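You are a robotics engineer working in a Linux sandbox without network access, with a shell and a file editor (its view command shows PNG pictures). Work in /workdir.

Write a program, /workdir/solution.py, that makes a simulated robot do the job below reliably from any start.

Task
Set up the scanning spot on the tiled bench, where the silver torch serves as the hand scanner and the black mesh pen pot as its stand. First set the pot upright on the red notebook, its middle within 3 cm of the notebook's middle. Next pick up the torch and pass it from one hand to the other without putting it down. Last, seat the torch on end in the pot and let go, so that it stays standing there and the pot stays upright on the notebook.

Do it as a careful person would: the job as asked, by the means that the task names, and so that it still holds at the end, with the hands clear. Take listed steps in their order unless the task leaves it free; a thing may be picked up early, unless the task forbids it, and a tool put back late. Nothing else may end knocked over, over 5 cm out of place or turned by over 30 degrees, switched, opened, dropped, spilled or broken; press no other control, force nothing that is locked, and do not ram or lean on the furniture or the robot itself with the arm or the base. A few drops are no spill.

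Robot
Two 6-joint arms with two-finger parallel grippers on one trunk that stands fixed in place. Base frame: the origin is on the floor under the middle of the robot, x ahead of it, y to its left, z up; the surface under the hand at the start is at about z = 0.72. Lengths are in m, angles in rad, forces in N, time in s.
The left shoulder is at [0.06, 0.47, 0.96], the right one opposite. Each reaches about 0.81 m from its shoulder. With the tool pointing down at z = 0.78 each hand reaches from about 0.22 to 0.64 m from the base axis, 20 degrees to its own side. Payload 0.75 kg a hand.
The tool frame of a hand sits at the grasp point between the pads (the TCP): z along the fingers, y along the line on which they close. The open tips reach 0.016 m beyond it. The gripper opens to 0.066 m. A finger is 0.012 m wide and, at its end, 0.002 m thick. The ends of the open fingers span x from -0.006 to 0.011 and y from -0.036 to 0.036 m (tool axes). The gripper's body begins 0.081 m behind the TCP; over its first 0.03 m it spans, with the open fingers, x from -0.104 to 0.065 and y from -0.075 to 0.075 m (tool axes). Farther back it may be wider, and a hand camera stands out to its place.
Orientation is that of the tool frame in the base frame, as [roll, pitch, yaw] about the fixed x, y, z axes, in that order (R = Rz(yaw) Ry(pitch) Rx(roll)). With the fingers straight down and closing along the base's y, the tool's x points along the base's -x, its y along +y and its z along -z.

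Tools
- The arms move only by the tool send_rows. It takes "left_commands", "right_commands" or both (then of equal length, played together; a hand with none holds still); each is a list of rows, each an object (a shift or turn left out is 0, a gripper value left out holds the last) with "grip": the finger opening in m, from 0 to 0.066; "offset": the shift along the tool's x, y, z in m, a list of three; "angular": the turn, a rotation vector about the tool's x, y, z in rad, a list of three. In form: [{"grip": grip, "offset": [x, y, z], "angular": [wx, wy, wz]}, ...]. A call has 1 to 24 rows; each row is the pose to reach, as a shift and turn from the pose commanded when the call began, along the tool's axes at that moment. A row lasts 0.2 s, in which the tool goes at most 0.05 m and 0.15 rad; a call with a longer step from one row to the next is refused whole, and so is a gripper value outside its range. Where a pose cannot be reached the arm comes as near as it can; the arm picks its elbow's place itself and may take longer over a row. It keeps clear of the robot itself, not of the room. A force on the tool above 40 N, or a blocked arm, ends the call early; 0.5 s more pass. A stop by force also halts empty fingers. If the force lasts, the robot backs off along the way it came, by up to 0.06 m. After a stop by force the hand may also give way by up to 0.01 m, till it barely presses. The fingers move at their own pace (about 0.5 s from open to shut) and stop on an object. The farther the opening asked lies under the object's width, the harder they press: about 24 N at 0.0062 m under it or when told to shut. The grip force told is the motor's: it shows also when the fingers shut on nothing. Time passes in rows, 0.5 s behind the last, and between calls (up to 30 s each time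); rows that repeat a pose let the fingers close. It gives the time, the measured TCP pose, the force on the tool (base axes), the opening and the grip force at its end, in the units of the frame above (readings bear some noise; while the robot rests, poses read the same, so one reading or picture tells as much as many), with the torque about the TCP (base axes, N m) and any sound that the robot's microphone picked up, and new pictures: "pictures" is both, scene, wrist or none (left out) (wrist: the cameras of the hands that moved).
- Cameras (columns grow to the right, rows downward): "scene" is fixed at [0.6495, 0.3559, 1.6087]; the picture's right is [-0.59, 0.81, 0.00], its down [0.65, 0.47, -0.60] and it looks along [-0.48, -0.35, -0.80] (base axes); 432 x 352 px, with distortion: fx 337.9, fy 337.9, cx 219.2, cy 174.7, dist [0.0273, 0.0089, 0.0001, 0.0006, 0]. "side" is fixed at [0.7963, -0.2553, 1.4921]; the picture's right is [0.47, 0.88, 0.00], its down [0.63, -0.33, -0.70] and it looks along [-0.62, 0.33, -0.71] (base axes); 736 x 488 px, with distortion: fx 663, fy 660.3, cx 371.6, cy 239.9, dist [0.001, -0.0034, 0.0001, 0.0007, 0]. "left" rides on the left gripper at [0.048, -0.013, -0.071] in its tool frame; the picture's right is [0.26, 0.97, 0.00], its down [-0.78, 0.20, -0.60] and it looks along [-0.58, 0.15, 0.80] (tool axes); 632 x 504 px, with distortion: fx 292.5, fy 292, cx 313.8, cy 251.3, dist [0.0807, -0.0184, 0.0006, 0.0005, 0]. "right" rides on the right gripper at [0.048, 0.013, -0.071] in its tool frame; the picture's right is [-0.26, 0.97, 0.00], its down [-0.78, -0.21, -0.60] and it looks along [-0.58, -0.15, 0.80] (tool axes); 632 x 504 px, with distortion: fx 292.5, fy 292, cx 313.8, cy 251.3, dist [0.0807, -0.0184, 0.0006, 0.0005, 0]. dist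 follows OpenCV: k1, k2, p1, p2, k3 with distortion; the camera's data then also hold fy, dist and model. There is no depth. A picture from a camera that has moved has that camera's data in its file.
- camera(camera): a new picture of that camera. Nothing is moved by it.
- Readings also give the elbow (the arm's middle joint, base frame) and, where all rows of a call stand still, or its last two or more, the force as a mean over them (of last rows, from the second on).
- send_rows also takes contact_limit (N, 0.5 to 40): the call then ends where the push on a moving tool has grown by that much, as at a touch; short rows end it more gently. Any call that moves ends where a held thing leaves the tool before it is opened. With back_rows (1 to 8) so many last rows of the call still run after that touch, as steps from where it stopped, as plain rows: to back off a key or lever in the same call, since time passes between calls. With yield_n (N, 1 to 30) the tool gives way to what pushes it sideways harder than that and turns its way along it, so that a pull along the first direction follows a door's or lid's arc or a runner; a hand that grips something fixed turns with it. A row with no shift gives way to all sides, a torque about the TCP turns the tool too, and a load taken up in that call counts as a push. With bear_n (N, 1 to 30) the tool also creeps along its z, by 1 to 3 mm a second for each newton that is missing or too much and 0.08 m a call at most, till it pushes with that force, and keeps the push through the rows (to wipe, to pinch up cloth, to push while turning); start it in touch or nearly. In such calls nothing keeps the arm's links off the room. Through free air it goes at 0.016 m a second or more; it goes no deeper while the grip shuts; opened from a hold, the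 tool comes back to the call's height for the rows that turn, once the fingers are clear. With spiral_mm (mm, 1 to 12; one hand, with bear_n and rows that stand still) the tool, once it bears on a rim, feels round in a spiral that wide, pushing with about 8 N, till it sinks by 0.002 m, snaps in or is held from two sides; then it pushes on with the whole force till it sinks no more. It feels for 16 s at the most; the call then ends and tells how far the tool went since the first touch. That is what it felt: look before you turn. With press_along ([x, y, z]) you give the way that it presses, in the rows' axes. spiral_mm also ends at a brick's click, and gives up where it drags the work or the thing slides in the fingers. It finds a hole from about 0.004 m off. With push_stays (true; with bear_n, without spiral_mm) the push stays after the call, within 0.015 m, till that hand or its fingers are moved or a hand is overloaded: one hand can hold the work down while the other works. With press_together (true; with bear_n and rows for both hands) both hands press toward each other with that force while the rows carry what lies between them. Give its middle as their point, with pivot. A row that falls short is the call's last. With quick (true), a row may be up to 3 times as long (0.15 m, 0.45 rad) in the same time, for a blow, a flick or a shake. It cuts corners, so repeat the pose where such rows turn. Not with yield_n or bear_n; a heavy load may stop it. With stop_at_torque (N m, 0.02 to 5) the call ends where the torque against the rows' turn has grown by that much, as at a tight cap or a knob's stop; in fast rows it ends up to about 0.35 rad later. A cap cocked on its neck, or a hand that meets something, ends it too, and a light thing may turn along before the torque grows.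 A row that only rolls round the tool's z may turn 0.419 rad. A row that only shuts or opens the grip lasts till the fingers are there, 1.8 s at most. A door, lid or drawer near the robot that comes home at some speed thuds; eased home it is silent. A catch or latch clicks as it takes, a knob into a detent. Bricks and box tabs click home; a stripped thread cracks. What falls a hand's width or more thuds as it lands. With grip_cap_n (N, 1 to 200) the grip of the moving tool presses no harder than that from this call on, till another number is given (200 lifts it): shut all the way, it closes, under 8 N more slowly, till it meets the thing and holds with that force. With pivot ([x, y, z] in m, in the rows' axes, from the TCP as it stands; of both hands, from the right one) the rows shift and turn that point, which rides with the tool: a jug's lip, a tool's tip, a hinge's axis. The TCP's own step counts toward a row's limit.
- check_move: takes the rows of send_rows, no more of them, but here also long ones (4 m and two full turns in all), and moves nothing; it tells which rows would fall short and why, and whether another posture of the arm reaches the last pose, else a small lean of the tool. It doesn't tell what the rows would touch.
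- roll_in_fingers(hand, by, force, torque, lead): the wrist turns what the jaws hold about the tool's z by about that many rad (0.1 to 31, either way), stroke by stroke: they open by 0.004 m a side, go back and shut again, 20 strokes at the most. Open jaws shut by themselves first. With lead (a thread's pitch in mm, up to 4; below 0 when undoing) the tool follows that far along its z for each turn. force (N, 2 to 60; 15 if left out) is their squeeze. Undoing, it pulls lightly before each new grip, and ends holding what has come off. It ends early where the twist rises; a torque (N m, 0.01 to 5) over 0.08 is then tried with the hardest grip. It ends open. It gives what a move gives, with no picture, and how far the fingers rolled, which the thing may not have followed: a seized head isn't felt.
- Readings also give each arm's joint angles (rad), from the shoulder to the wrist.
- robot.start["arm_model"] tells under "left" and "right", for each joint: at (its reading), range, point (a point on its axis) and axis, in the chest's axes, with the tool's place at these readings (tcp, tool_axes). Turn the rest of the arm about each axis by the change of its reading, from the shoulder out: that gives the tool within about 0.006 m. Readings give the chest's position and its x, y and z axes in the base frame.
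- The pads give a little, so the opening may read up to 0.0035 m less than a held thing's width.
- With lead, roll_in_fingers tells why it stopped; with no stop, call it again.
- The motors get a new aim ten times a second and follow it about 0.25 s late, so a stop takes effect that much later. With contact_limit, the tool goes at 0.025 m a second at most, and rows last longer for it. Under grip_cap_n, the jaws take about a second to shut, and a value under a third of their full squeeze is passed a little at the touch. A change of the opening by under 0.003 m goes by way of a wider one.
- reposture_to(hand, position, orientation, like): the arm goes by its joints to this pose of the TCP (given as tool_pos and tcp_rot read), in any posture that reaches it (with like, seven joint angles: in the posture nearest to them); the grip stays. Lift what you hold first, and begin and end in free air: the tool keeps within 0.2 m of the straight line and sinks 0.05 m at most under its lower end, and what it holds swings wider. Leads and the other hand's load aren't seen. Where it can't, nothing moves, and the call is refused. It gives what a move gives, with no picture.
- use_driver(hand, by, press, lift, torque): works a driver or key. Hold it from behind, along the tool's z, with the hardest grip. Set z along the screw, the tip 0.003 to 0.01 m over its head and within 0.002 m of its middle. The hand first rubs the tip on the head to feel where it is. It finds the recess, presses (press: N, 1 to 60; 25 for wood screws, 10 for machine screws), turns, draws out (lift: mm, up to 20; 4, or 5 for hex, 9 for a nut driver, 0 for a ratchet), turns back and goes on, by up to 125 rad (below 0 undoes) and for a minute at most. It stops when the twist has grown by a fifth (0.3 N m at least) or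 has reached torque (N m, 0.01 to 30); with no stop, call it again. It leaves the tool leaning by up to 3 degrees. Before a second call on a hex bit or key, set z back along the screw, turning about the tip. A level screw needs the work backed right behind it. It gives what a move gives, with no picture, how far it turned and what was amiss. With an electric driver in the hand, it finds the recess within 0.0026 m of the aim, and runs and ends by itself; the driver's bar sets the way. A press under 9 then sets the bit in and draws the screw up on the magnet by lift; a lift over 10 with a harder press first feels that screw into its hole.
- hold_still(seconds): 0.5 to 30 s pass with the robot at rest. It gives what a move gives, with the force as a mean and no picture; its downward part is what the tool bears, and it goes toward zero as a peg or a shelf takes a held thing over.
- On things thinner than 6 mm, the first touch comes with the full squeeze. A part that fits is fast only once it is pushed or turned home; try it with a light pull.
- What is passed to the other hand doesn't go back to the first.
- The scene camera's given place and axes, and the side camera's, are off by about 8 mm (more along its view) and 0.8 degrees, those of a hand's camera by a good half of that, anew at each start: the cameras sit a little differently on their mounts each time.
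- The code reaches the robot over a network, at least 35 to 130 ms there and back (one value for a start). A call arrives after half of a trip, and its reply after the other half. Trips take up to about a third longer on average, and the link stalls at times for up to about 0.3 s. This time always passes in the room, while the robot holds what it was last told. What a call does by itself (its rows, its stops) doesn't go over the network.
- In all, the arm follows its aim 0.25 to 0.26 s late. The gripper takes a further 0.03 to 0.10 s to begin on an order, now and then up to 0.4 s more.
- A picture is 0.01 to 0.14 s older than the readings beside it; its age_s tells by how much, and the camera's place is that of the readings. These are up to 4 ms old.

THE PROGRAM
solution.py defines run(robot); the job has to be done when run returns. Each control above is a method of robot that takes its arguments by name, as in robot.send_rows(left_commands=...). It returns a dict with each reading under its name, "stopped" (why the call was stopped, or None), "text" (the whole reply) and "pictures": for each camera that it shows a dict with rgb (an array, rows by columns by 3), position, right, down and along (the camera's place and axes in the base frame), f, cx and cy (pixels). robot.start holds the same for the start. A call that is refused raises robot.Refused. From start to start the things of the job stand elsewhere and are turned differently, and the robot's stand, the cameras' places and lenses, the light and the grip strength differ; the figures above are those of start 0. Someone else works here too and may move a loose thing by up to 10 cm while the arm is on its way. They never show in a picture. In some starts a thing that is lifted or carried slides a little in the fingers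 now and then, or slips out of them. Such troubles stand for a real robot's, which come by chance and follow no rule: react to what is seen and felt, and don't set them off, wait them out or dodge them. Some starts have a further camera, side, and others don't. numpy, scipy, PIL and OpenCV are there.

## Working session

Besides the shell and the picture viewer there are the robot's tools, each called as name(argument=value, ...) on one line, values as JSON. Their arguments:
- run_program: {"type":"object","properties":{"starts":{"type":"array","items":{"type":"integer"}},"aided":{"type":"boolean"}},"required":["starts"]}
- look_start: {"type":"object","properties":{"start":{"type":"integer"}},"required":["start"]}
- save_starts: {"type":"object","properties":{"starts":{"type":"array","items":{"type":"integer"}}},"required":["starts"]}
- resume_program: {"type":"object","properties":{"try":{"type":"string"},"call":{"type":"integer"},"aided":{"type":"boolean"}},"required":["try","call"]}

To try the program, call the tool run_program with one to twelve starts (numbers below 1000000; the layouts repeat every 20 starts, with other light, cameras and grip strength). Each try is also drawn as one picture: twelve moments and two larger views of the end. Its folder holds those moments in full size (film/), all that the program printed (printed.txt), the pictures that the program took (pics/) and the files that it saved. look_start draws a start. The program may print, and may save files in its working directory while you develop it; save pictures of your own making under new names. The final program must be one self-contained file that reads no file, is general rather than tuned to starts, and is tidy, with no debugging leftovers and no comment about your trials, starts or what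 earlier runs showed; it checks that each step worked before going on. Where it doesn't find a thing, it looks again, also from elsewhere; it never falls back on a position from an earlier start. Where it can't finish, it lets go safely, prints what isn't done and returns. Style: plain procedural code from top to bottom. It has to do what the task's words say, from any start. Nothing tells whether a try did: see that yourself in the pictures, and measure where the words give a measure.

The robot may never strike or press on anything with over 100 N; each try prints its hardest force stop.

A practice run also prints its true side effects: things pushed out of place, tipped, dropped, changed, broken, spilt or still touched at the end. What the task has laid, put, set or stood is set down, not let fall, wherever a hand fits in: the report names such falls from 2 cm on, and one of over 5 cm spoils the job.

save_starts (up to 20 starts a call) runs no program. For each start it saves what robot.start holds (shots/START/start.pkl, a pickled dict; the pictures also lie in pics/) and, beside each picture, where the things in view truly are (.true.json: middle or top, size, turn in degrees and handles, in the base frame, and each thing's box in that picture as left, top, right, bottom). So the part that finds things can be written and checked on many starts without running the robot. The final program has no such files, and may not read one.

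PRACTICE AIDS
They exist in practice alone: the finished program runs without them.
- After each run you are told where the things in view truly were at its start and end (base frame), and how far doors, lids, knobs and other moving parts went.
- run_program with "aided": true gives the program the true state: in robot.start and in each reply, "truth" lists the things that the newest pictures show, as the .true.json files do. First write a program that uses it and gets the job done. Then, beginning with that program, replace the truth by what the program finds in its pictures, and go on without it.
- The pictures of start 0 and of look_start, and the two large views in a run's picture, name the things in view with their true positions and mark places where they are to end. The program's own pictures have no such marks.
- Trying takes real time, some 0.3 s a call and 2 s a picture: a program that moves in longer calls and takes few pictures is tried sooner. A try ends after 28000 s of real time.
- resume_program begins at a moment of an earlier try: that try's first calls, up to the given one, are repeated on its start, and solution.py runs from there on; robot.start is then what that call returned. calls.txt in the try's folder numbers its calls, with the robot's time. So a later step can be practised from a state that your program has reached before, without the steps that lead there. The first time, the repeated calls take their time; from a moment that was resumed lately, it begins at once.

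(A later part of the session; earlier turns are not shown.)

run_program(starts=[110,111,112,113,114,115,116,117,118,119])

```text
start 110: the program ran to its end; ended at 157 s after 95 calls; force stops 0; side effects: none; picture: runs/025_start110/film.png
truly, at the start (base frame, m): pen pot middle [0.327, -0.155, 0.769], turned -128.0 degrees; notebook middle [0.338, 0.033, 0.726], turned 107.0 degrees; torch middle [0.342, 0.35, 0.742], turned -100.0 degrees; low wooden cupboard middle [1.047, -0.862, 0.95], turned -90.0 degrees
truly, at the end (base frame, m): pen pot middle [0.342, 0.044, 0.782], turned -121.0 degrees; notebook middle [0.338, 0.033, 0.726], turned 107.0 degrees; torch middle [0.338, 0.051, 0.819], turned -85.0 degrees; low wooden cupboard middle [1.047, -0.862, 0.95], turned -90.0 degrees; marker pen middle [0.33, 0.461, 0.729], turned 0.0 degrees; first lid wing of the open box middle [0.373, 0.643, 0.819], turned to 6.0 degrees (shut 90.0, open 0.0)
truly, parts that move: first lid wing of the open box turns from 90 (shut) to 0 (open) degrees: 6 at the start, 6 to 6 on the way, 6 at the end; first side wall of the open box turns from 90 (shut) to 0 (open) degrees: 90 at the start, 90 to 90 on the way, 90 at the end; lid of the open box turns from 90 (shut) to -10 (open) degrees: -8 at the start, -8 to -8 on the way, -8 at the end; rim fold of the open box turns from 90 (shut) to 0 (open) degrees: 90 at the start, 90 to 90 on the way, 90 at the end; locking flap of the open box turns from 90 (shut) to 0 (open) degrees: 90 at the start, 90 to 90 on the way, 90 at the end; front wall of the open box turns from 90 (shut) to 0 (open) degrees: 90 at the start, 90 to 90 on the way, 90 at the end; back wall of the open box turns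 from 90 (shut) to 0 (open) degrees: 90 at the start, 90 to 90 on the way, 90 at the end; first back ear of the open box turns from 90 (shut) to 0 (open) degrees: 90 at the start, 90 to 90 on the way, 90 at the end
Done.

start 111: the program ran to its end; ended at 156 s after 92 calls; force stops 0; side effects: none; picture: runs/025_start111/film.png
truly, at the start (base frame, m): pen pot middle [0.308, -0.214, 0.769], turned 74.0 degrees; notebook middle [0.386, 0.016, 0.726], turned -127.0 degrees; torch middle [0.528, 0.151, 0.742], turned -154.0 degrees; striped cushion middle [0.547, -0.344, 0.75]
truly, at the end (base frame, m): pen pot middle [0.384, 0.027, 0.782], turned 85.0 degrees; notebook middle [0.386, 0.016, 0.726], turned -127.0 degrees; torch middle [0.381, 0.031, 0.819], turned -65.0 degrees; striped cushion middle [0.547, -0.344, 0.75]; marker pen middle [0.624, 0.228, 0.729], turned -45.0 degrees
truly, parts that move: first lid wing of the open box turns from 90 (shut) to 0 (open) degrees: 6 at the start, 6 to 6 on the way, 6 at the end; first side wall of the open box turns from 90 (shut) to 0 (open) degrees: 90 at the start, 90 to 90 on the way, 90 at the end; tuck flap of the open box turns from 90 (shut) to 0 (open) degrees: 4 at the start, 4 to 4 on the way, 4 at the end; first front ear of the open box turns from 90 (shut) to 0 (open) degrees: 90 at the start, 90 to 90 on the way, 90 at the end; rim fold of the open box turns from 90 (shut) to 0 (open) degrees: 90 at the start, 90 to 90 on the way, 90 at the end; lid of the open box turns from 90 (shut) to -10 (open) degrees: -8 at the start, -8 to -8 on the way, -8 at the end; locking flap of the open box turns from 90 (shut) to 0 (open) degrees: 90 at the start, 90 to 90 on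 the way, 90 at the end; front wall of the open box turns from 90 (shut) to 0 (open) degrees: 90 at the start, 90 to 90 on the way, 90 at the end
Done.

start 112: the program ran to its end; ended at 176 s after 110 calls; force stops 0; side effects: none; picture: runs/025_start112/film.png
truly, at the start (base frame, m): pen pot middle [0.316, -0.152, 0.769], turned 89.0 degrees; notebook middle [0.415, 0.11, 0.726], turned 83.0 degrees; torch middle [0.434, 0.291, 0.742], turned 17.0 degrees; low wooden cupboard middle [1.097, -0.912, 0.95], turned -90.0 degrees; marker pen middle [0.38, 0.379, 0.729], turned 0.0 degrees
truly, at the end (base frame, m): pen pot middle [0.421, 0.127, 0.782], turned 115.0 degrees; notebook middle [0.419, 0.133, 0.726], turned 83.0 degrees; torch middle [0.423, 0.132, 0.819], turned -84.0 degrees; low wooden cupboard middle [1.097, -0.912, 0.95], turned -90.0 degrees; marker pen middle [0.38, 0.379, 0.729], turned 0.0 degrees; first lid wing of the open box middle [0.423, 0.594, 0.819], turned to 6.0 degrees (shut 90.0, open 0.0); tuck flap of the open box middle [0.433, 0.68, 0.884], turned to 4.0 degrees (shut 90.0, open 0.0); lid of the open box middle [0.425, 0.68, 0.823], turned to -8.0 degrees (shut 90.0, open -10.0); first side wall of the open box middle [0.365, 0.608, 0.748], turned to 90.0 degrees (shut 90.0, open 0.0)
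truly, parts that move: first lid wing of the open box turns from 90 (shut) to 0 (open) degrees: 6 at the start, 6 to 6 on the way, 6 at the end; tuck flap of the open box turns from 90 (shut) to 0 (open) degrees: 4 at the start, 4 to 4 on the way, 4 at the end; lid of the open box turns from 90 (shut) to -10 (open) degrees: -8 at the start, -8 to -8 on the way, -8 at the end; first side wall of the open box turns from 90 (shut) to 0 (open) degrees: 90 at the start, 90 to 90 on the way, 90 at the end; first back ear of the open box turns from 90 (shut) to 0 (open) degrees: 90 at the start, 90 to 90 on the way, 90 at the end; rim fold of the open box turns from 90 (shut) to 0 (open) degrees: 90 at the start, 90 to 90 on the way, 90 at the end; back wall of the open box turns from 90 (shut) to 0 (open) degrees: 90 at the start, 90 to 90 on the way, 90 at the end; front wall of the open box turns from 90 (shut) to 0 (open) degrees: 90 at the start, 90 to 90 on the way, 90 at the end
Done.

start 113: the program ran to its end; ended at 169 s after 105 calls; force stops 0; side effects: none; picture: runs/025_start113/film.png
truly, at the start (base frame, m): pen pot middle [0.351, -0.161, 0.769], turned -127.0 degrees; notebook middle [0.467, -0.035, 0.726], turned 42.0 degrees; torch middle [0.583, 0.065, 0.742], turned 147.0 degrees; low wooden cupboard middle [0.237, -1.244, 0.95], turned -135.0 degrees; striped cushion middle [0.582, -0.38, 0.75]
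truly, at the end (base frame, m): pen pot middle [0.473, -0.02, 0.782], turned -116.0 degrees; notebook middle [0.467, -0.035, 0.726], turned 42.0 degrees; torch middle [0.472, -0.015, 0.819], turned -84.0 degrees; low wooden cupboard middle [0.237, -1.244, 0.95], turned -135.0 degrees; striped cushion middle [0.582, -0.38, 0.75]
truly, parts that move: first lid wing of the open box turns from 90 (shut) to 0 (open) degrees: 6 at the start, 6 to 6 on the way, 6 at the end; first side wall of the open box turns from 90 (shut) to 0 (open) degrees: 90 at the start, 90 to 90 on the way, 90 at the end; first back ear of the open box turns from 90 (shut) to 0 (open) degrees: 90 at the start, 90 to 90 on the way, 90 at the end; lid of the open box turns from 90 (shut) to -10 (open) degrees: -8 at the start, -8 to -8 on the way, -8 at the end; rim fold of the open box turns from 90 (shut) to 0 (open) degrees: 90 at the start, 90 to 90 on the way, 90 at the end; locking flap of the open box turns from 90 (shut) to 0 (open) degrees: 90 at the start, 90 to 90 on the way, 90 at the end; front wall of the open box turns from 90 (shut) to 0 (open) degrees: 90 at the start, 90 to 90 on the way, 90 at the end; back wall of the open box turns from 90 (shut) to 0 (open) degrees: 90 at the start, 90 to 90 on the way, 90 at the end
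Done.

start 114: the program ran to its end; ended at 181 s after 109 calls; force stops 0; side effects: none; picture: runs/025_start114/film.png
truly, at the start (base frame, m): pen pot middle [0.327, -0.144, 0.769], turned -146.0 degrees; notebook middle [0.483, 0.097, 0.726], turned 116.0 degrees; torch middle [0.631, 0.243, 0.742], turned 101.0 degrees; low wooden cupboard middle [0.237, -1.173, 0.95], turned -135.0 degrees
truly, at the end (base frame, m): pen pot middle [0.467, 0.098, 0.782], turned -112.0 degrees; notebook middle [0.483, 0.097, 0.726], turned 116.0 degrees; torch middle [0.471, 0.096, 0.819], turned -50.0 degrees; low wooden cupboard middle [0.237, -1.173, 0.95], turned -135.0 degrees; striped cushion middle [0.582, -0.309, 0.75]
truly, parts that move: first lid wing of the open box turns from 90 (shut) to 0 (open) degrees: 6 at the start, 6 to 6 on the way, 6 at the end; first side wall of the open box turns from 90 (shut) to 0 (open) degrees: 90 at the start, 90 to 90 on the way, 90 at the end; first front ear of the open box turns from 90 (shut) to 0 (open) degrees: 90 at the start, 90 to 90 on the way, 90 at the end; tuck flap of the open box turns from 90 (shut) to 0 (open) degrees: 4 at the start, 4 to 4 on the way, 4 at the end; first back ear of the open box turns from 90 (shut) to 0 (open) degrees: 90 at the start, 90 to 90 on the way, 90 at the end; rim fold of the open box turns from 90 (shut) to 0 (open) degrees: 90 at the start, 90 to 90 on the way, 90 at the end; lid of the open box turns from 90 (shut) to -10 (open) degrees: -8 at the start, -8 to -8 on the way, -8 at the end; front wall of the open box turns from 90 (shut) to 0 (open) degrees: 90 at the start, 90 to 90 on the way, 90 at the end
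Done.

start 115: the program ran to its end; ended at 163 s after 101 calls; force stops 0; side effects: none; picture: runs/025_start115/film.png
truly, at the start (base frame, m): pen pot middle [0.317, -0.293, 0.769], turned 21.0 degrees; notebook middle [0.489, -0.004, 0.726], turned 165.0 degrees; torch middle [0.709, 0.161, 0.742], turned 139.0 degrees; low wooden cupboard middle [0.272, -1.208, 0.95], turned -135.0 degrees
truly, at the end (base frame, m): pen pot middle [0.472, 0.001, 0.782], turned 35.0 degrees; notebook middle [0.489, -0.004, 0.726], turned 165.0 degrees; torch middle [0.47, 0.005, 0.819], turned -97.0 degrees; low wooden cupboard middle [0.272, -1.208, 0.95], turned -135.0 degrees; striped cushion middle [0.618, -0.344, 0.75]
truly, parts that move: first lid wing of the open box turns from 90 (shut) to 0 (open) degrees: 6 at the start, 6 to 6 on the way, 6 at the end; first side wall of the open box turns from 90 (shut) to 0 (open) degrees: 90 at the start, 90 to 90 on the way, 90 at the end; tuck flap of the open box turns from 90 (shut) to 0 (open) degrees: 4 at the start, 4 to 4 on the way, 4 at the end; lid of the open box turns from 90 (shut) to -10 (open) degrees: -8 at the start, -8 to -8 on the way, -8 at the end; rim fold of the open box turns from 90 (shut) to 0 (open) degrees: 90 at the start, 90 to 90 on the way, 90 at the end; locking flap of the open box turns from 90 (shut) to 0 (open) degrees: 90 at the start, 90 to 90 on the way, 90 at the end; back wall of the open box turns from 90 (shut) to 0 (open) degrees: 90 at the start, 90 to 90 on the way, 90 at the end; first front ear of the open box turns from 90 (shut) to 0 (open) degrees: 90 at the start, 90 to 90 on the way, 90 at the end
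Done.

start 116: the program ran to its end; ended at 173 s after 105 calls; force stops 0; side effects: none; picture: runs/025_start116/film.png
truly, at the start (base frame, m): pen pot middle [0.351, -0.195, 0.769], turned 52.0 degrees; notebook middle [0.375, 0.107, 0.726], turned 86.0 degrees; torch middle [0.488, 0.318, 0.742], turned -90.0 degrees; low wooden cupboard middle [1.097, -0.912, 0.95], turned -90.0 degrees; marker pen middle [0.38, 0.419, 0.729], turned 0.0 degrees
truly, at the end (base frame, m): pen pot middle [0.366, 0.113, 0.782], turned 88.0 degrees; notebook middle [0.375, 0.107, 0.726], turned 86.0 degrees; torch middle [0.364, 0.115, 0.819], turned -75.0 degrees; low wooden cupboard middle [1.097, -0.912, 0.95], turned -90.0 degrees; first lid wing of the open box middle [0.423, 0.593, 0.819], turned to 6.0 degrees (shut 90.0, open 0.0); marker pen middle [0.38, 0.419, 0.729], turned 0.0 degrees; tuck flap of the open box middle [0.433, 0.68, 0.884], turned to 4.0 degrees (shut 90.0, open 0.0); lid of the open box middle [0.425, 0.68, 0.823], turned to -8.0 degrees (shut 90.0, open -10.0); first side wall of the open box middle [0.365, 0.608, 0.748], turned to 90.0 degrees (shut 90.0, open 0.0)
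truly, parts that move: first lid wing of the open box turns from 90 (shut) to 0 (open) degrees: 6 at the start, 6 to 6 on the way, 6 at the end; tuck flap of the open box turns from 90 (shut) to 0 (open) degrees: 4 at the start, 4 to 4 on the way, 4 at the end; lid of the open box turns from 90 (shut) to -10 (open) degrees: -8 at the start, -8 to -8 on the way, -8 at the end; first side wall of the open box turns from 90 (shut) to 0 (open) degrees: 90 at the start, 90 to 90 on the way, 90 at the end; rim fold of the open box turns from 90 (shut) to 0 (open) degrees: 90 at the start, 90 to 90 on the way, 90 at the end; back wall of the open box turns from 90 (shut) to 0 (open) degrees: 90 at the start, 90 to 90 on the way, 90 at the end; locking flap of the open box turns from 90 (shut) to 0 (open) degrees: 90 at the start, 90 to 90 on the way, 90 at the end; front wall of the open box turns from 90 (shut) to 0 (open) degrees: 90 at the start, 90 to 90 on the way, 90 at the end
Done.

start 117: the program ran to its end; ended at 180 s after 108 calls; force stops 0; side effects: none; picture: runs/025_start117/film.png
truly, at the start (base frame, m): pen pot middle [0.326, -0.168, 0.769], turned -113.0 degrees; notebook middle [0.349, 0.132, 0.726], turned -82.0 degrees; torch middle [0.299, 0.383, 0.742], turned -110.0 degrees; low wooden cupboard middle [1.047, -0.712, 0.95], turned -90.0 degrees
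truly, at the end (base frame, m): pen pot middle [0.334, 0.139, 0.782], turned -56.0 degrees; notebook middle [0.349, 0.132, 0.726], turned -82.0 degrees; torch middle [0.333, 0.143, 0.819], turned -78.0 degrees; low wooden cupboard middle [1.047, -0.712, 0.95], turned -90.0 degrees; marker pen middle [0.33, 0.493, 0.729], turned 0.0 degrees
truly, parts that move: first side wall of the open box turns from 90 (shut) to 0 (open) degrees: 90 at the start, 90 to 90 on the way, 90 at the end
Done.

start 118: the program ran to its end; ended at 174 s after 105 calls; force stops 0; side effects: none; picture: runs/025_start118/film.png
truly, at the start (base frame, m): pen pot middle [0.234, -0.31, 0.769], turned 126.0 degrees; notebook middle [0.417, -0.016, 0.726], turned -126.0 degrees; torch middle [0.545, 0.074, 0.742], turned 139.0 degrees; low wooden cupboard middle [0.272, -1.208, 0.95], turned -135.0 degrees; striped cushion middle [0.618, -0.344, 0.75]
truly, at the end (base frame, m): pen pot middle [0.416, -0.013, 0.782], turned 137.0 degrees; notebook middle [0.417, -0.015, 0.726], turned -126.0 degrees; torch middle [0.41, -0.005, 0.819], turned -59.0 degrees; low wooden cupboard middle [0.272, -1.208, 0.95], turned -135.0 degrees; striped cushion middle [0.618, -0.344, 0.75]
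truly, parts that move: first lid wing of the open box turns from 90 (shut) to 0 (open) degrees: 6 at the start, 6 to 6 on the way, 6 at the end; first side wall of the open box turns from 90 (shut) to 0 (open) degrees: 90 at the start, 90 to 90 on the way, 90 at the end; rim fold of the open box turns from 90 (shut) to 0 (open) degrees: 90 at the start, 90 to 90 on the way, 90 at the end; front wall of the open box turns from 90 (shut) to 0 (open) degrees: 90 at the start, 90 to 90 on the way, 90 at the end; lid of the open box turns from 90 (shut) to -10 (open) degrees: -8 at the start, -8 to -8 on the way, -8 at the end; tuck flap of the open box turns from 90 (shut) to 0 (open) degrees: 4 at the start, 4 to 4 on the way, 4 at the end; back wall of the open box turns from 90 (shut) to 0 (open) degrees: 90 at the start, 90 to 90 on the way, 90 at the end
Done.

start 119: the program ran to its end; ended at 153 s after 97 calls; force stops 0; side effects: none; picture: runs/025_start119/film.png
truly, at the start (base frame, m): pen pot middle [0.322, -0.168, 0.769], turned 48.0 degrees; notebook middle [0.4, -0.031, 0.726], turned 56.0 degrees; torch middle [0.523, 0.137, 0.742], turned -44.0 degrees; low wooden cupboard middle [0.202, -1.208, 0.95], turned -135.0 degrees; striped cushion middle [0.547, -0.344, 0.75]
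truly, at the end (base frame, m): pen pot middle [0.399, -0.018, 0.782], turned 52.0 degrees; notebook middle [0.4, -0.031, 0.726], turned 55.0 degrees; torch middle [0.4, -0.013, 0.819], turned -142.0 degrees; low wooden cupboard middle [0.202, -1.208, 0.95], turned -135.0 degrees; striped cushion middle [0.547, -0.344, 0.75]; marker pen middle [0.598, 0.202, 0.729], turned -45.0 degrees
truly, parts that move: first lid wing of the open box turns from 90 (shut) to 0 (open) degrees: 6 at the start, 6 to 6 on the way, 6 at the end; first side wall of the open box turns from 90 (shut) to 0 (open) degrees: 90 at the start, 90 to 90 on the way, 90 at the end; first front ear of the open box turns from 90 (shut) to 0 (open) degrees: 90 at the start, 90 to 90 on the way, 90 at the end; first back ear of the open box turns from 90 (shut) to 0 (open) degrees: 90 at the start, 90 to 90 on the way, 90 at the end; lid of the open box turns from 90 (shut) to -10 (open) degrees: -8 at the start, -8 to -8 on the way, -8 at the end; tuck flap of the open box turns from 90 (shut) to 0 (open) degrees: 4 at the start, 4 to 4 on the way, 4 at the end; rim fold of the open box turns from 90 (shut) to 0 (open) degrees: 90 at the start, 90 to 90 on the way, 90 at the end; front wall of the open box turns from 90 (shut) to 0 (open) degrees: 90 at the start, 90 to 90 on the way, 90 at the end
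Done.
```

```bash
cd /workdir && cmp solution.py solution_v2.py && echo same && ls runs | tail -15 && cat runs/025_start112/printed.txt && ls runs/025_start112 runs/025_start112/film && cat runs/025_start112/calls.txt | head -150
```

```text
same
023_start68
024_start61
024_start63
024_start67
024_start70
025_start110
025_start111
025_start112
025_start113
025_start114
025_start115
025_start116
025_start117
025_start118
025_start119
Done.
runs/025_start112:
calls.txt
film
film.png
pics
printed.txt
solution.py

runs/025_start112/film:
00_0s.png
01_7s.png
02_19s.png
03_32s.png
04_53s.png
05_66s.png
06_86s.png
07_98s.png
08_120s.png
09_134s.png
10_160s.png
11_176s.png
1 1.1 s camera
2 1.1 s camera
3 4.9 s reposture_to
4 6.7 s reposture_to
5 6.7 s camera
6 7.1 s camera
7 7.2 s camera
8 12.0 s reposture_to
9 13.8 s reposture_to
10 13.9 s camera
11 16.2 s reposture_to
12 18.1 s reposture_to
13 19.3 s send_rows
14 20.2 s send_rows
15 20.3 s camera
16 23.6 s send_rows
17 23.7 s camera
18 27.0 s send_rows
19 28.0 s send_rows
20 28.7 s send_rows
21 29.7 s send_rows
22 30.4 s send_rows
23 31.2 s send_rows
24 32.1 s send_rows
25 33.6 s send_rows
26 34.4 s send_rows
27 35.1 s send_rows
28 35.9 s send_rows
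29 40.0 s send_rows
30 41.0 s send_rows
31 42.4 s send_rows
32 44.5 s send_rows
33 46.7 s send_rows
34 48.5 s reposture_to
35 48.6 s camera
36 51.6 s reposture_to
37 52.8 s send_rows
38 54.0 s send_rows
39 55.1 s send_rows
40 56.1 s send_rows
41 57.6 s send_rows
42 59.8 s send_rows
43 62.0 s send_rows
44 64.1 s send_rows
45 66.0 s reposture_to
46 66.1 s camera
47 69.2 s send_rows
48 71.0 s send_rows
49 72.3 s send_rows
50 74.6 s reposture_to
51 75.9 s reposture_to
52 75.9 s camera
53 77.6 s camera
54 77.7 s camera
55 86.0 s reposture_to
56 87.7 s reposture_to
57 87.8 s camera
58 91.5 s reposture_to
59 92.6 s send_rows
60 92.7 s camera
61 95.5 s send_rows
62 95.5 s camera
63 98.3 s send_rows
64 99.9 s send_rows
65 102.0 s send_rows
66 104.2 s send_rows
67 105.2 s send_rows
68 106.5 s send_rows
69 109.3 s send_rows
70 112.0 s reposture_to
71 113.4 s reposture_to
72 115.5 s reposture_to
73 119.8 s reposture_to
74 120.8 s send_rows
75 121.7 s send_rows
76 121.8 s camera
77 124.4 s send_rows
78 124.4 s camera
79 126.5 s send_rows
80 127.4 s send_rows
81 127.5 s camera
82 129.5 s send_rows
83 131.1 s send_rows
84 132.8 s send_rows
85 134.4 s send_rows
86 136.6 s reposture_to
87 138.5 s reposture_to
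88 140.2 s reposture_to
89 141.5 s reposture_to
90 142.4 s send_rows
91 142.5 s camera
92 145.3 s reposture_to
93 146.8 s reposture_to
94 146.9 s camera
95 150.7 s send_rows
96 150.8 s camera
97 153.5 s send_rows
98 155.8 s send_rows
99 158.0 s send_rows
100 160.1 s send_rows
101 162.3 s send_rows
102 163.9 s send_rows
103 166.2 s reposture_to
104 168.2 s reposture_to
105 169.5 s reposture_to
106 169.6 s camera
107 173.0 s reposture_to
108 173.0 s camera
109 175.9 s reposture_to
```

View /workdir/runs/025_start112/film.png

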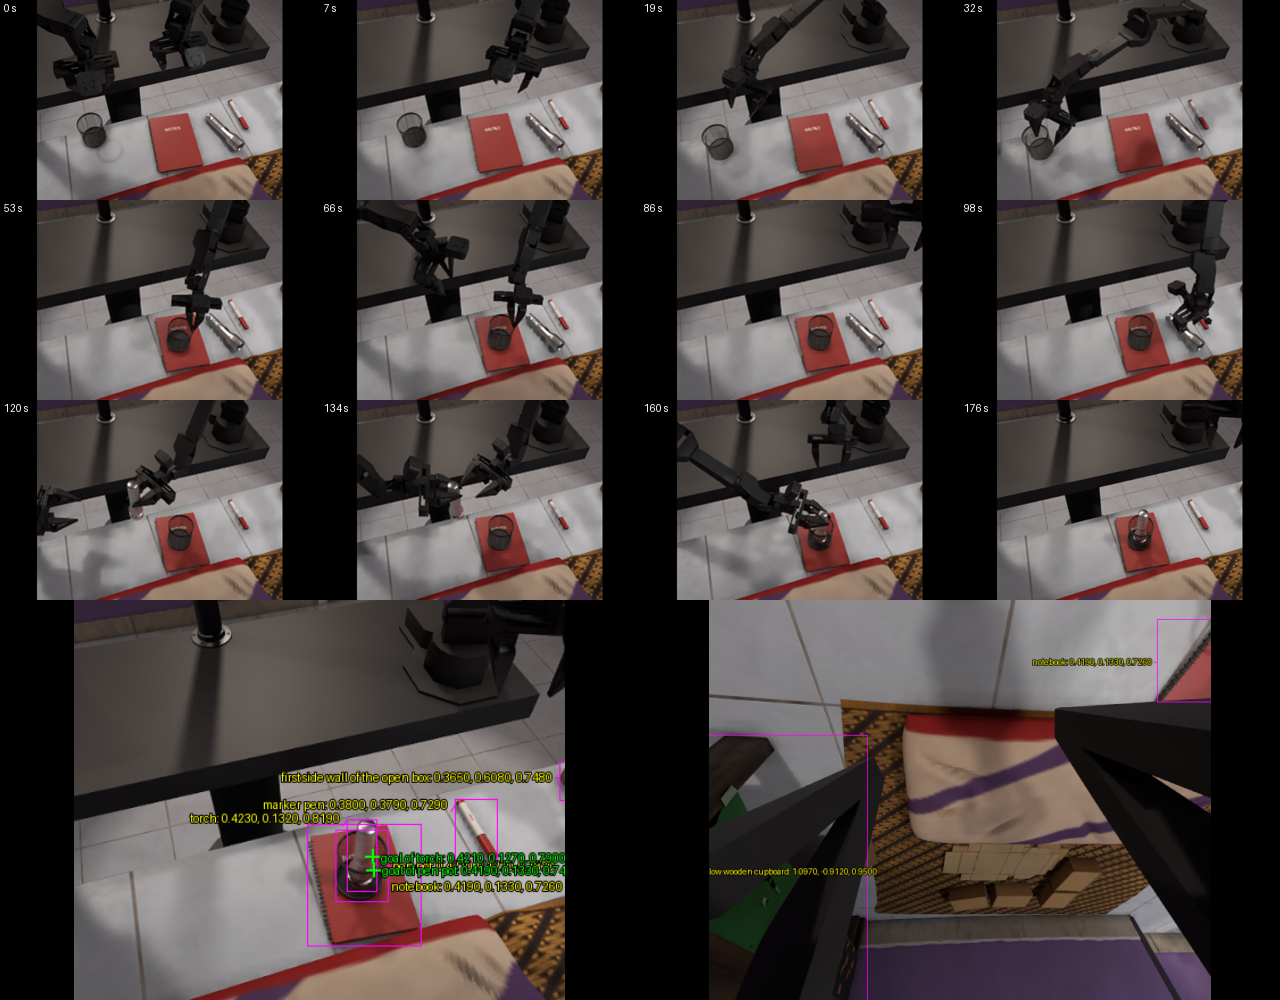

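```bash
cd /workdir && ls runs/025_start112/pics && cat solution.py | sed -n 1,330p
```

```text
000_left.json
000_left.png
000_right.json
000_right.png
000_scene.json
000_scene.png
000_side.json
000_side.png
001_scene.json
001_scene.png
002_side.json
002_side.png
006_left.json
006_left.png
007_scene.json
007_scene.png
008_side.json
008_side.png
012_right.json
012_right.png
018_left.json
018_left.png
020_left.json
020_left.png
042_right.json
042_right.png
056_right.json
056_right.png
063_right.json
063_right.png
064_scene.json
064_scene.png
065_side.json
065_side.png
069_left.json
069_left.png
073_left.json
073_left.png
075_left.json
075_left.png
094_right.json
094_right.png
096_right.json
096_right.png
100_right.json
100_right.png
112_left.json
112_left.png
115_left.json
115_left.png
118_left.json
118_left.png
130_left.json
130_left.png
132_left.json
132_left.png
"""Set the pen pot on the notebook, pass the torch from hand to hand and stand it in the pot."""
import cv2
import numpy as np
from scipy.spatial.transform import Rotation

UP = np.array([0.0, 0.0, 1.0])
BENCH_Z = 0.72
BOOK_SIZE = (0.149, 0.210)
BOOK_Z = BENCH_Z + 0.013
POT_RADIUS, POT_HEIGHT = 0.040, 0.098
TORCH_LENGTH = 0.167
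TORCH_Z, TORCH_SLOPE = BENCH_Z + 0.019, 0.05

# Outlines. A flank point: place along the axis, radius, slope, side.
# A ring point: place along the axis, radius, wire radius (below 0 for its inner edge), angle.
POTS = ("pot", "fallen pot")
POT_RINGS = ((0.047, 0.0381, 0.0019), (0.047, 0.0381, -0.0019), (-0.044, 0.0381, 0.0023))
FLANKS = {
    "pot": np.float32([[s, 0.0386, 0, side] for s in np.linspace(-0.035, 0.035, 5) for side in (1, -1)]),
    "fallen pot": np.float32([[s, 0.0386, 0, side] for side in (1, -1) for s in np.linspace(-0.04, 0.04, 24)]),
    "torch": np.float32([[*flank, side] for side in (1, -1) for flank in
                         [(s, 0.0148, 0) for s in np.linspace(-0.079, 0.024, 22)]
                         + [(s, 0.0148 + 0.37 * (s - 0.028), 0.37) for s in np.linspace(0.031, 0.045, 6)]
                         + [(s, 0.0216, 0) for s in np.linspace(0.052, 0.080, 9)]])}
RINGS = {
    "pot": np.float32([[*ring, a] for ring in POT_RINGS for a in np.radians(np.arange(0, 360, 9))]),
    "fallen pot": np.float32([[*ring, a] for ring in POT_RINGS for a in np.radians(np.arange(0, 360, 15))]),
    "torch": np.float32([[s, radius, 0.0015, a] for s, radius in ((-0.0815, 0.0127), (0.0818, 0.020))
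                         for a in np.linspace(-1.1, 1.1, 10)])}
# Points just inside (+1) and outside (-1) the notebook's red cover, and all over it.
BOOK_PROBES = np.float32(
    [[*(np.array(corner) * (np.array(BOOK_SIZE) / 2 - sign * 0.003)), sign] for sign in (1, -1)
     for t in np.linspace(-0.92, 0.92, 10) for corner in ((t, 1), (t, -1), (1, t), (-1, t))]
    + [[x, y, 1] for x in np.linspace(-0.055, 0.055, 5) for y in np.linspace(-0.085, 0.085, 7)])
# Corners of an open finger's outline round its tip, in the tool frame.
FINGER_CORNERS = np.array([[-0.0150, 0.0357, -0.0307], [-0.0002, 0.032, 0.0143],
                           [0.0100, 0.032, 0.0143], [0.0160, 0.045, -0.0157]])
# The open fingers in the left hand's picture, in focal lengths from its middle; the right is its mirror image.
FINGERS_IN_VIEW = (np.array([[-0.29, -0.31], [-0.29, -0.19], [-0.85, 0.9], [-1.2, 0.9], [-1.2, -0.28]]),
                   np.array([[0.31, -0.06], [0.36, -0.15], [1.2, 0.28], [1.2, 0.9], [0.55, 0.9]]))
DIRECTIONS = 16
# Scores of an outline: where it is hidden, for a thing to count as found, and for it to count as still there.
UNSEEN = 0.2
SURE = {"notebook": 0.6, "pot": 0.29, "fallen pot": 0.3, "torch": 0.33}
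SEEN_AGAIN = 0.28
RESTING_Z = {"notebook": BOOK_Z, "pot": (BENCH_Z + BOOK_Z + POT_HEIGHT) / 2,
             "fallen pot": (BENCH_Z + BOOK_Z) / 2 + POT_RADIUS, "torch": TORCH_Z}
SURVEY = np.array([[x, y, BENCH_Z] for x in (0.35, 0.55) for y in (-0.35, -0.1, 0.15, 0.4)])

OPEN = 0.066
OTHER = {"left": "right", "right": "left"}
SIDE = {"left": 1.0, "right": -1.0}
SHOULDER = {hand: np.array([0.06, 0.47 * side, 0.96]) for hand, side in SIDE.items()}
JOINT_SIGN = {"left": np.array([-1, 1, 1, -1, 1, -1]), "right": np.ones(6)}
JOINT_LOW = np.array([-3.05, -1.81, 0.03, -3.05, -1.83, -3.05])
JOINT_HIGH = np.array([3.05, 1.22, 3.10, 3.05, 2.19, 3.05])
UPPER_ARM, ELBOW_BEND, FOREARM, WRIST_TO_TCP = 0.3059, 0.196, 0.300, 0.1997
DECK_FRONT, DECK_TOP = 0.18, 0.835
# Balls (x, y, z, radius, in the tool frame) that enclose a gripper behind its fingertips.
HAND_BALLS = np.array([
    [-0.085, 0, -0.112, 0.033], [-0.045, 0, -0.125, 0.025], [0.056, 0, -0.082, 0.024],
    [0, 0.050, -0.098, 0.035], [0, -0.050, -0.098, 0.035], [0, 0, -0.100, 0.040],
    [0, 0.042, -0.052, 0.024], [0, -0.042, -0.052, 0.024], [0, 0, -0.150, 0.038]])
FINGER_BALLS = np.array([[0, 0.035, -0.005, 0.022], [0, -0.035, -0.005, 0.022]])
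# Balls round the torch: place along its axis, radius.
TORCH_BALLS = np.array([[-0.071, 0.017], [-0.04, 0.016], [0.04, 0.02], [0.066, 0.025]])
# Openings at which the fingers hold a thing; the pot is pinched by its wall.
HELD_WIDTH = {"pot": (0.001, 0.012), "torch": (0.016, 0.036)}
TAIL_GRIP = 0.052  # From the torch's middle to where the second hand takes it.
SEATED = TORCH_LENGTH / 2 + 0.003  # From the pot's foot to the middle of the torch that stands in it.
HOVER = POT_HEIGHT + 0.035  # How far above its seat the torch waits.
STEPS = ["setting the pot on the notebook", "passing the torch to the other hand", "seating the torch in the pot"]

RNG = np.random.default_rng(0)
readings = {}  # The robot's latest reply.
places = {}  # Where the pot stands and first stood, and where the torch lay.
lens_shift = {}  # How far each hand's camera sits off its given place.


# ---------------------------------------------------------------- geometry

def unit(v):
    return v / (np.linalg.norm(v, axis=-1, keepdims=True) + 1e-12)


def norm(v):
    return np.linalg.norm(v, axis=-1)


def about(axis, angle):
    """Rotation matrices about the x, y or z axis."""
    i, j = {"x": (1, 2), "y": (2, 0), "z": (0, 1)}[axis]
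    rot = np.tile(np.eye(3), np.shape(angle) + (1, 1))
    rot[..., i, i] = rot[..., j, j] = np.cos(angle)
    rot[..., j, i], rot[..., i, j] = np.sin(angle), -np.sin(angle)
    return rot


def turned(rot, v):
    return np.einsum("...ij,...j->...i", rot, v)


def turn_onto(a, b):
    """The smallest rotation that takes direction a to direction b."""
    across = np.cross(a, b)
    return Rotation.from_rotvec(unit(across) * np.arctan2(norm(across), a @ b)).as_matrix()


def at_height(point, z):
    return point * [1, 1, 0] + z * UP


def bearing(hand, point):
    """The heading from an arm's shoulder to a point."""
    way = point - SHOULDER[hand]
    return np.arctan2(way[..., 1], way[..., 0])


def grid(*values):
    """All combinations of the values, one in each row."""
    return np.stack(np.meshgrid(*values, indexing="ij"), -1).reshape(-1, len(values))


def climb(score, guess, spread, rounds=10, count=200):
    """Cross-entropy search for the parameters near a guess that score highest."""
    mean, cov = np.array(guess, float), np.diag(np.square(spread))
    best = mean
    for _ in range(rounds):
        trials = np.vstack([best, mean, RNG.multivariate_normal(mean, cov, count)])
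        scores = score(trials)
        elite = trials[np.argsort(-scores)[:count // 8]]
        best, mean, cov = elite[0], elite.mean(0), 0.8 * np.cov(elite.T) + 0.2 * cov
    return best, scores.max()


def ranked(results):
    """Pairs of a result and its score, the best first."""
    return sorted(results, key=lambda result: -result[1])


# ---------------------------------------------------------------- arm model

def tool(hand):
    """The TCP and the tool's axes as last read."""
    return (np.array(readings[hand + "_tool_pos"]),
            Rotation.from_euler("xyz", readings[hand + "_tcp_rot"]).as_matrix())


def joints(hand):
    """The six moving joints as last read, with the same signs for both arms."""
    return np.delete(readings[hand + "_joint angles"], 2) * JOINT_SIGN[hand]


def forward(hand, q):
    """Elbow, wrist, TCP and tool axes at the given joint angles."""
    plane = about("z", q[..., 0])
    elbow = SHOULDER[hand] + UPPER_ARM * (plane @ about("y", q[..., 1] + ELBOW_BEND))[..., 2]
    forearm = plane @ about("y", q[..., 1] + q[..., 2])
    wrist = elbow + FOREARM * forearm[..., 2]
    rot = forearm @ about("z", q[..., 3]) @ about("y", q[..., 4]) @ about("z", q[..., 5])
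    return elbow, wrist, wrist + WRIST_TO_TCP * rot[..., 2], rot


def inverse(hand, pos, rot, like=None):
    """Joint angles for tool poses, and a cost that passes 10 where a pose is out of reach (by sliding from like)."""
    way = pos - WRIST_TO_TCP * rot[..., 2] - SHOULDER[hand]
    span = norm(way)
    reach = np.clip(span, 0.05, UPPER_ARM + FOREARM - 1e-4)
    bend = np.arccos((reach ** 2 - UPPER_ARM ** 2 - FOREARM ** 2) / (2 * UPPER_ARM * FOREARM))
    upper = np.arccos(way[..., 2] / span) - np.arctan2(FOREARM * np.sin(bend), UPPER_ARM + FOREARM * np.cos(bend))
    swing = np.arctan2(way[..., 1], way[..., 0])
    w = np.swapaxes(about("z", swing) @ about("y", upper + bend), -1, -2) @ rot
    options, costs = [], []
    for s in (1, -1):
        q = np.stack([swing, upper - ELBOW_BEND, bend + ELBOW_BEND,
                      np.arctan2(s * w[..., 1, 2], s * w[..., 0, 2]), s * np.arccos(np.clip(w[..., 2, 2], -1, 1)),
                      np.arctan2(s * w[..., 2, 1], -s * w[..., 2, 0])], -1)
        slack = np.minimum(q - JOINT_LOW, JOINT_HIGH - q).min(-1)
        cost = 10 * np.square(np.maximum(0.3 - slack, 0) / 0.25)
        cost = cost + 10 * (np.maximum(span - 0.55, 0) / 0.051) ** 4 + 10 * np.square(np.maximum(0.25 - span, 0) / 0.12)
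        cost = cost + 2 * np.square(np.maximum(0.45 - np.abs(q[..., 4]), 0) / 0.45)
        cost = cost + 0.08 * q[..., 3] ** 2 + 0.02 * q[..., 5] ** 2 + 20 * np.maximum(np.abs(swing) - 1.6, 0)
        if like is not None:
            cost = cost + 20 * np.maximum(np.abs(q - like).max(-1) - 1.2, 0) + 15 * (q[..., 4] * like[..., 4] < 0.015)
        options.append(q)
        costs.append(cost)
    return np.where((costs[0] <= costs[1])[..., None], *options), np.minimum(*costs)


def arm_balls(hand, q, load=()):
    """Middles and radii of balls round the gripper, what it carries, and the forearm."""
    elbow, wrist, pos, rot = forward(hand, q)
    balls = np.vstack([HAND_BALLS, *load])
    on_hand = pos[..., None, :] + turned(rot[..., None, :, :], balls[:, :3])
    on_arm = wrist[..., None, :] + np.linspace(0, 1, 5)[:, None] * (elbow - wrist)[..., None, :]
    return np.concatenate([on_hand, on_arm], -2), np.r_[balls[:, 3], [0.045] * 5]


def gap_between(a, b):
    return (norm(a[0][..., :, None, :] - b[0][..., None, :, :]) - a[1][:, None] - b[1]).min((-1, -2))


def gaps_around(balls, floor, posts):
    """The gaps from balls to a floor height, the robot's deck and each upright post (foot, radius, top)."""
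    middle, radius = balls
    gaps = [middle[..., 2] - floor,
            np.hypot(np.maximum(middle[..., 0] - DECK_FRONT, 0), np.maximum(middle[..., 2] - DECK_TOP, 0))]
    for foot, wide, top in posts:
        gaps.append(np.hypot(np.maximum(norm((middle - foot)[..., :2]) - wide, 0), np.maximum(middle[..., 2] - top, 0)))
    return [(gap - radius).min(-1) for gap in gaps]


def room(balls, floor, posts=()):
    return np.min(gaps_around(balls, floor, posts), 0)


def crowding(gap, wanted):
    """A cost that is nil with the wanted gap and passes 10 where nothing is left of it."""
    return 10 * np.square(np.maximum(1 - gap / wanted, 0))


# ---------------------------------------------------------------- moving

def send(robot, hand, rows, **options):
    reply = robot.send_rows(**{hand + "_commands": rows}, **options)
    readings.update(reply)
    return reply["stopped"]


def slide(robot, hand, pos, rot=None, step=0.02, **options):
    """Move the tool along a straight line; gives the reason if it was stopped."""
    here, axes = tool(hand)
    shift = axes.T @ (pos - here)
    turn = np.zeros(3) if rot is None else Rotation.from_matrix(axes.T @ rot).as_rotvec()
    count = min(int(max(norm(shift) / step, norm(turn) / 0.08)) + 1, 23)
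    shares = np.r_[np.arange(1, count + 1) / count, 1]
    return send(robot, hand, [{"offset": list(s * shift), "angular": list(s * turn)} for s in shares], **options)


def settle(robot, hand, pos, rot, step=0.02, within=0.003):
    """Slide to a pose and take up what the soft joints leave over."""
    for _ in range(3):
        here, axes = tool(hand)
        if norm(pos - here) < within and Rotation.from_matrix(axes.T @ rot).magnitude() < 8 * within:
            break
        if slide(robot, hand, pos, rot, step):
            break


def set_grip(robot, hand, width):
    """Open or shut the fingers; a stop by force halts them, so the order is then repeated."""
    for _ in range(3):
        if not send(robot, hand, [{"grip": width}] * 3):
            break


def swing_to(robot, hand, q):
    """Move by the joints, in shorter stages where the robot declines the whole way."""
    _, _, pos, rot = forward(hand, q)
    try:
        readings.update(robot.reposture_to(hand=hand, position=list(pos),
                                           orientation=list(Rotation.from_matrix(rot).as_euler("xyz")),
                                           like=list(np.insert(q * JOINT_SIGN[hand], 2, 0))))
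        return readings["stopped"]
    except robot.Refused:
        if np.abs(q - joints(hand)).max() < 0.3:
            return slide(robot, hand, pos, rot)
        return swing_to(robot, hand, (joints(hand) + q) / 2) or swing_to(robot, hand, q)


def plan_way(hand, goal, posts, load):
    """Postures that lead to a goal, over a raised one where the direct way is too tight."""
    start, other = joints(hand), arm_balls(OTHER[hand], joints(OTHER[hand]), FINGER_BALLS)
    changes = grid([0, 0.5, 1], [0, -0.3, 0.3], [0, -0.2, -0.4, -0.7], [0, -0.3, 0.3, 0.6], [0, 0.5, 1])
    vias = start + np.repeat(changes[:, [0, 4]], 3, 1) * (goal - start)
    vias[:, :3] += changes[:, 1:4]
    vias[:, 2] = np.maximum(vias[:, 2], 1.1)
    vias = np.vstack([(start + goal) / 2, np.clip(vias, JOINT_LOW + 0.1, JOINT_HIGH - 0.1)])
    shares = np.linspace(0, 1, 16)[:, None, None]
    ways = np.concatenate([start + shares * (vias - start), vias + shares * (goal - vias)])
    balls = arm_balls(hand, ways, [*FINGER_BALLS, *load])
    gaps = np.array([*gaps_around(balls, BENCH_Z + 0.06, posts), gap_between(balls, other)])
    wanted = np.minimum(gaps[:, :1] + 0.04 * norm(ways - start), gaps[:, -1:] + 0.04 * norm(ways - goal))
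    lack = np.maximum(np.minimum(wanted, 0.07) - 0.005 - gaps, 0).max(1).sum(0)
    # Turning the wrist of a stretched arm makes the force reading leap.
    stretched = (np.maximum(0.9 - ways[1:, :, 2], 0) * norm(np.diff(ways[..., 3:], axis=0))).sum(0)
    best = np.argmin(200 * lack + 10 * stretched + norm(vias - vias[0]))
    return [vias[best], goal] if best else [goal]


def travel(robot, hand, goal, posts=(), load=()):
    """Go to a posture, clear of the posts and the other arm; after a stop the way is planned anew."""
    for _ in range(2):
        if not any(swing_to(robot, hand, q) for q in plan_way(hand, goal, posts, load)):
            break


def rest_posture(hand):
    return np.array([-0.35 * SIDE[hand], -0.1, 1.55, 0, 1.5, 0])


def view_posture(hand, target, distance, steep, turn, posts, others):
    """A posture, clear of the other arm's postures, from which the hand's camera sees a point beyond the fingertips."""
    lens = np.array([0.048, -0.013 * SIDE[hand], -0.071])
    wanted = np.array([bearing(hand, target) + turn, steep, distance])
    weight = np.array([4 if turn else 1, 4, 300])

    def posture(x):
        rot = about("z", x[..., 0]) @ about("y", np.pi / 2 + x[..., 1] + 0.24)
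        sight = turned(rot, np.array([-np.sin(0.24), 0, np.cos(0.24)]))
        return inverse(hand, target - x[..., 2:] * sight - turned(rot, lens), rot)

    def score(x):
        q, cost = posture(x)
        balls = arm_balls(hand, q, FINGER_BALLS)
        gaps = [room(balls, BENCH_Z + 0.06, posts)] + [gap_between(balls, arm_balls(OTHER[hand], o)) for o in others]
        return -cost - crowding(np.min(gaps, 0), 0.05) - np.square(x - wanted) @ weight

    return posture(climb(score, wanted, [0.5, 0.3, 0.05])[0])[0]


# ---------------------------------------------------------------- seeing
# A thing's pose is six numbers: its middle, then its axis (pot: up; torch: tail to head;
# notebook: along its long side). Poses are found by laying the known outline over the picture.

def prepare(picture, hand=None):
    """An undistorted picture with its camera and a mask of what the open fingers leave visible."""
    fx, fy = picture["f"], picture.get("fy", picture["f"])
    matrix = np.array([[fx, 0, picture["cx"]], [0, fy, picture["cy"]], [0, 0, 1]])
    size, distortion = picture["rgb"].shape[1::-1], np.array(picture.get("dist", np.zeros(5)), float)
```

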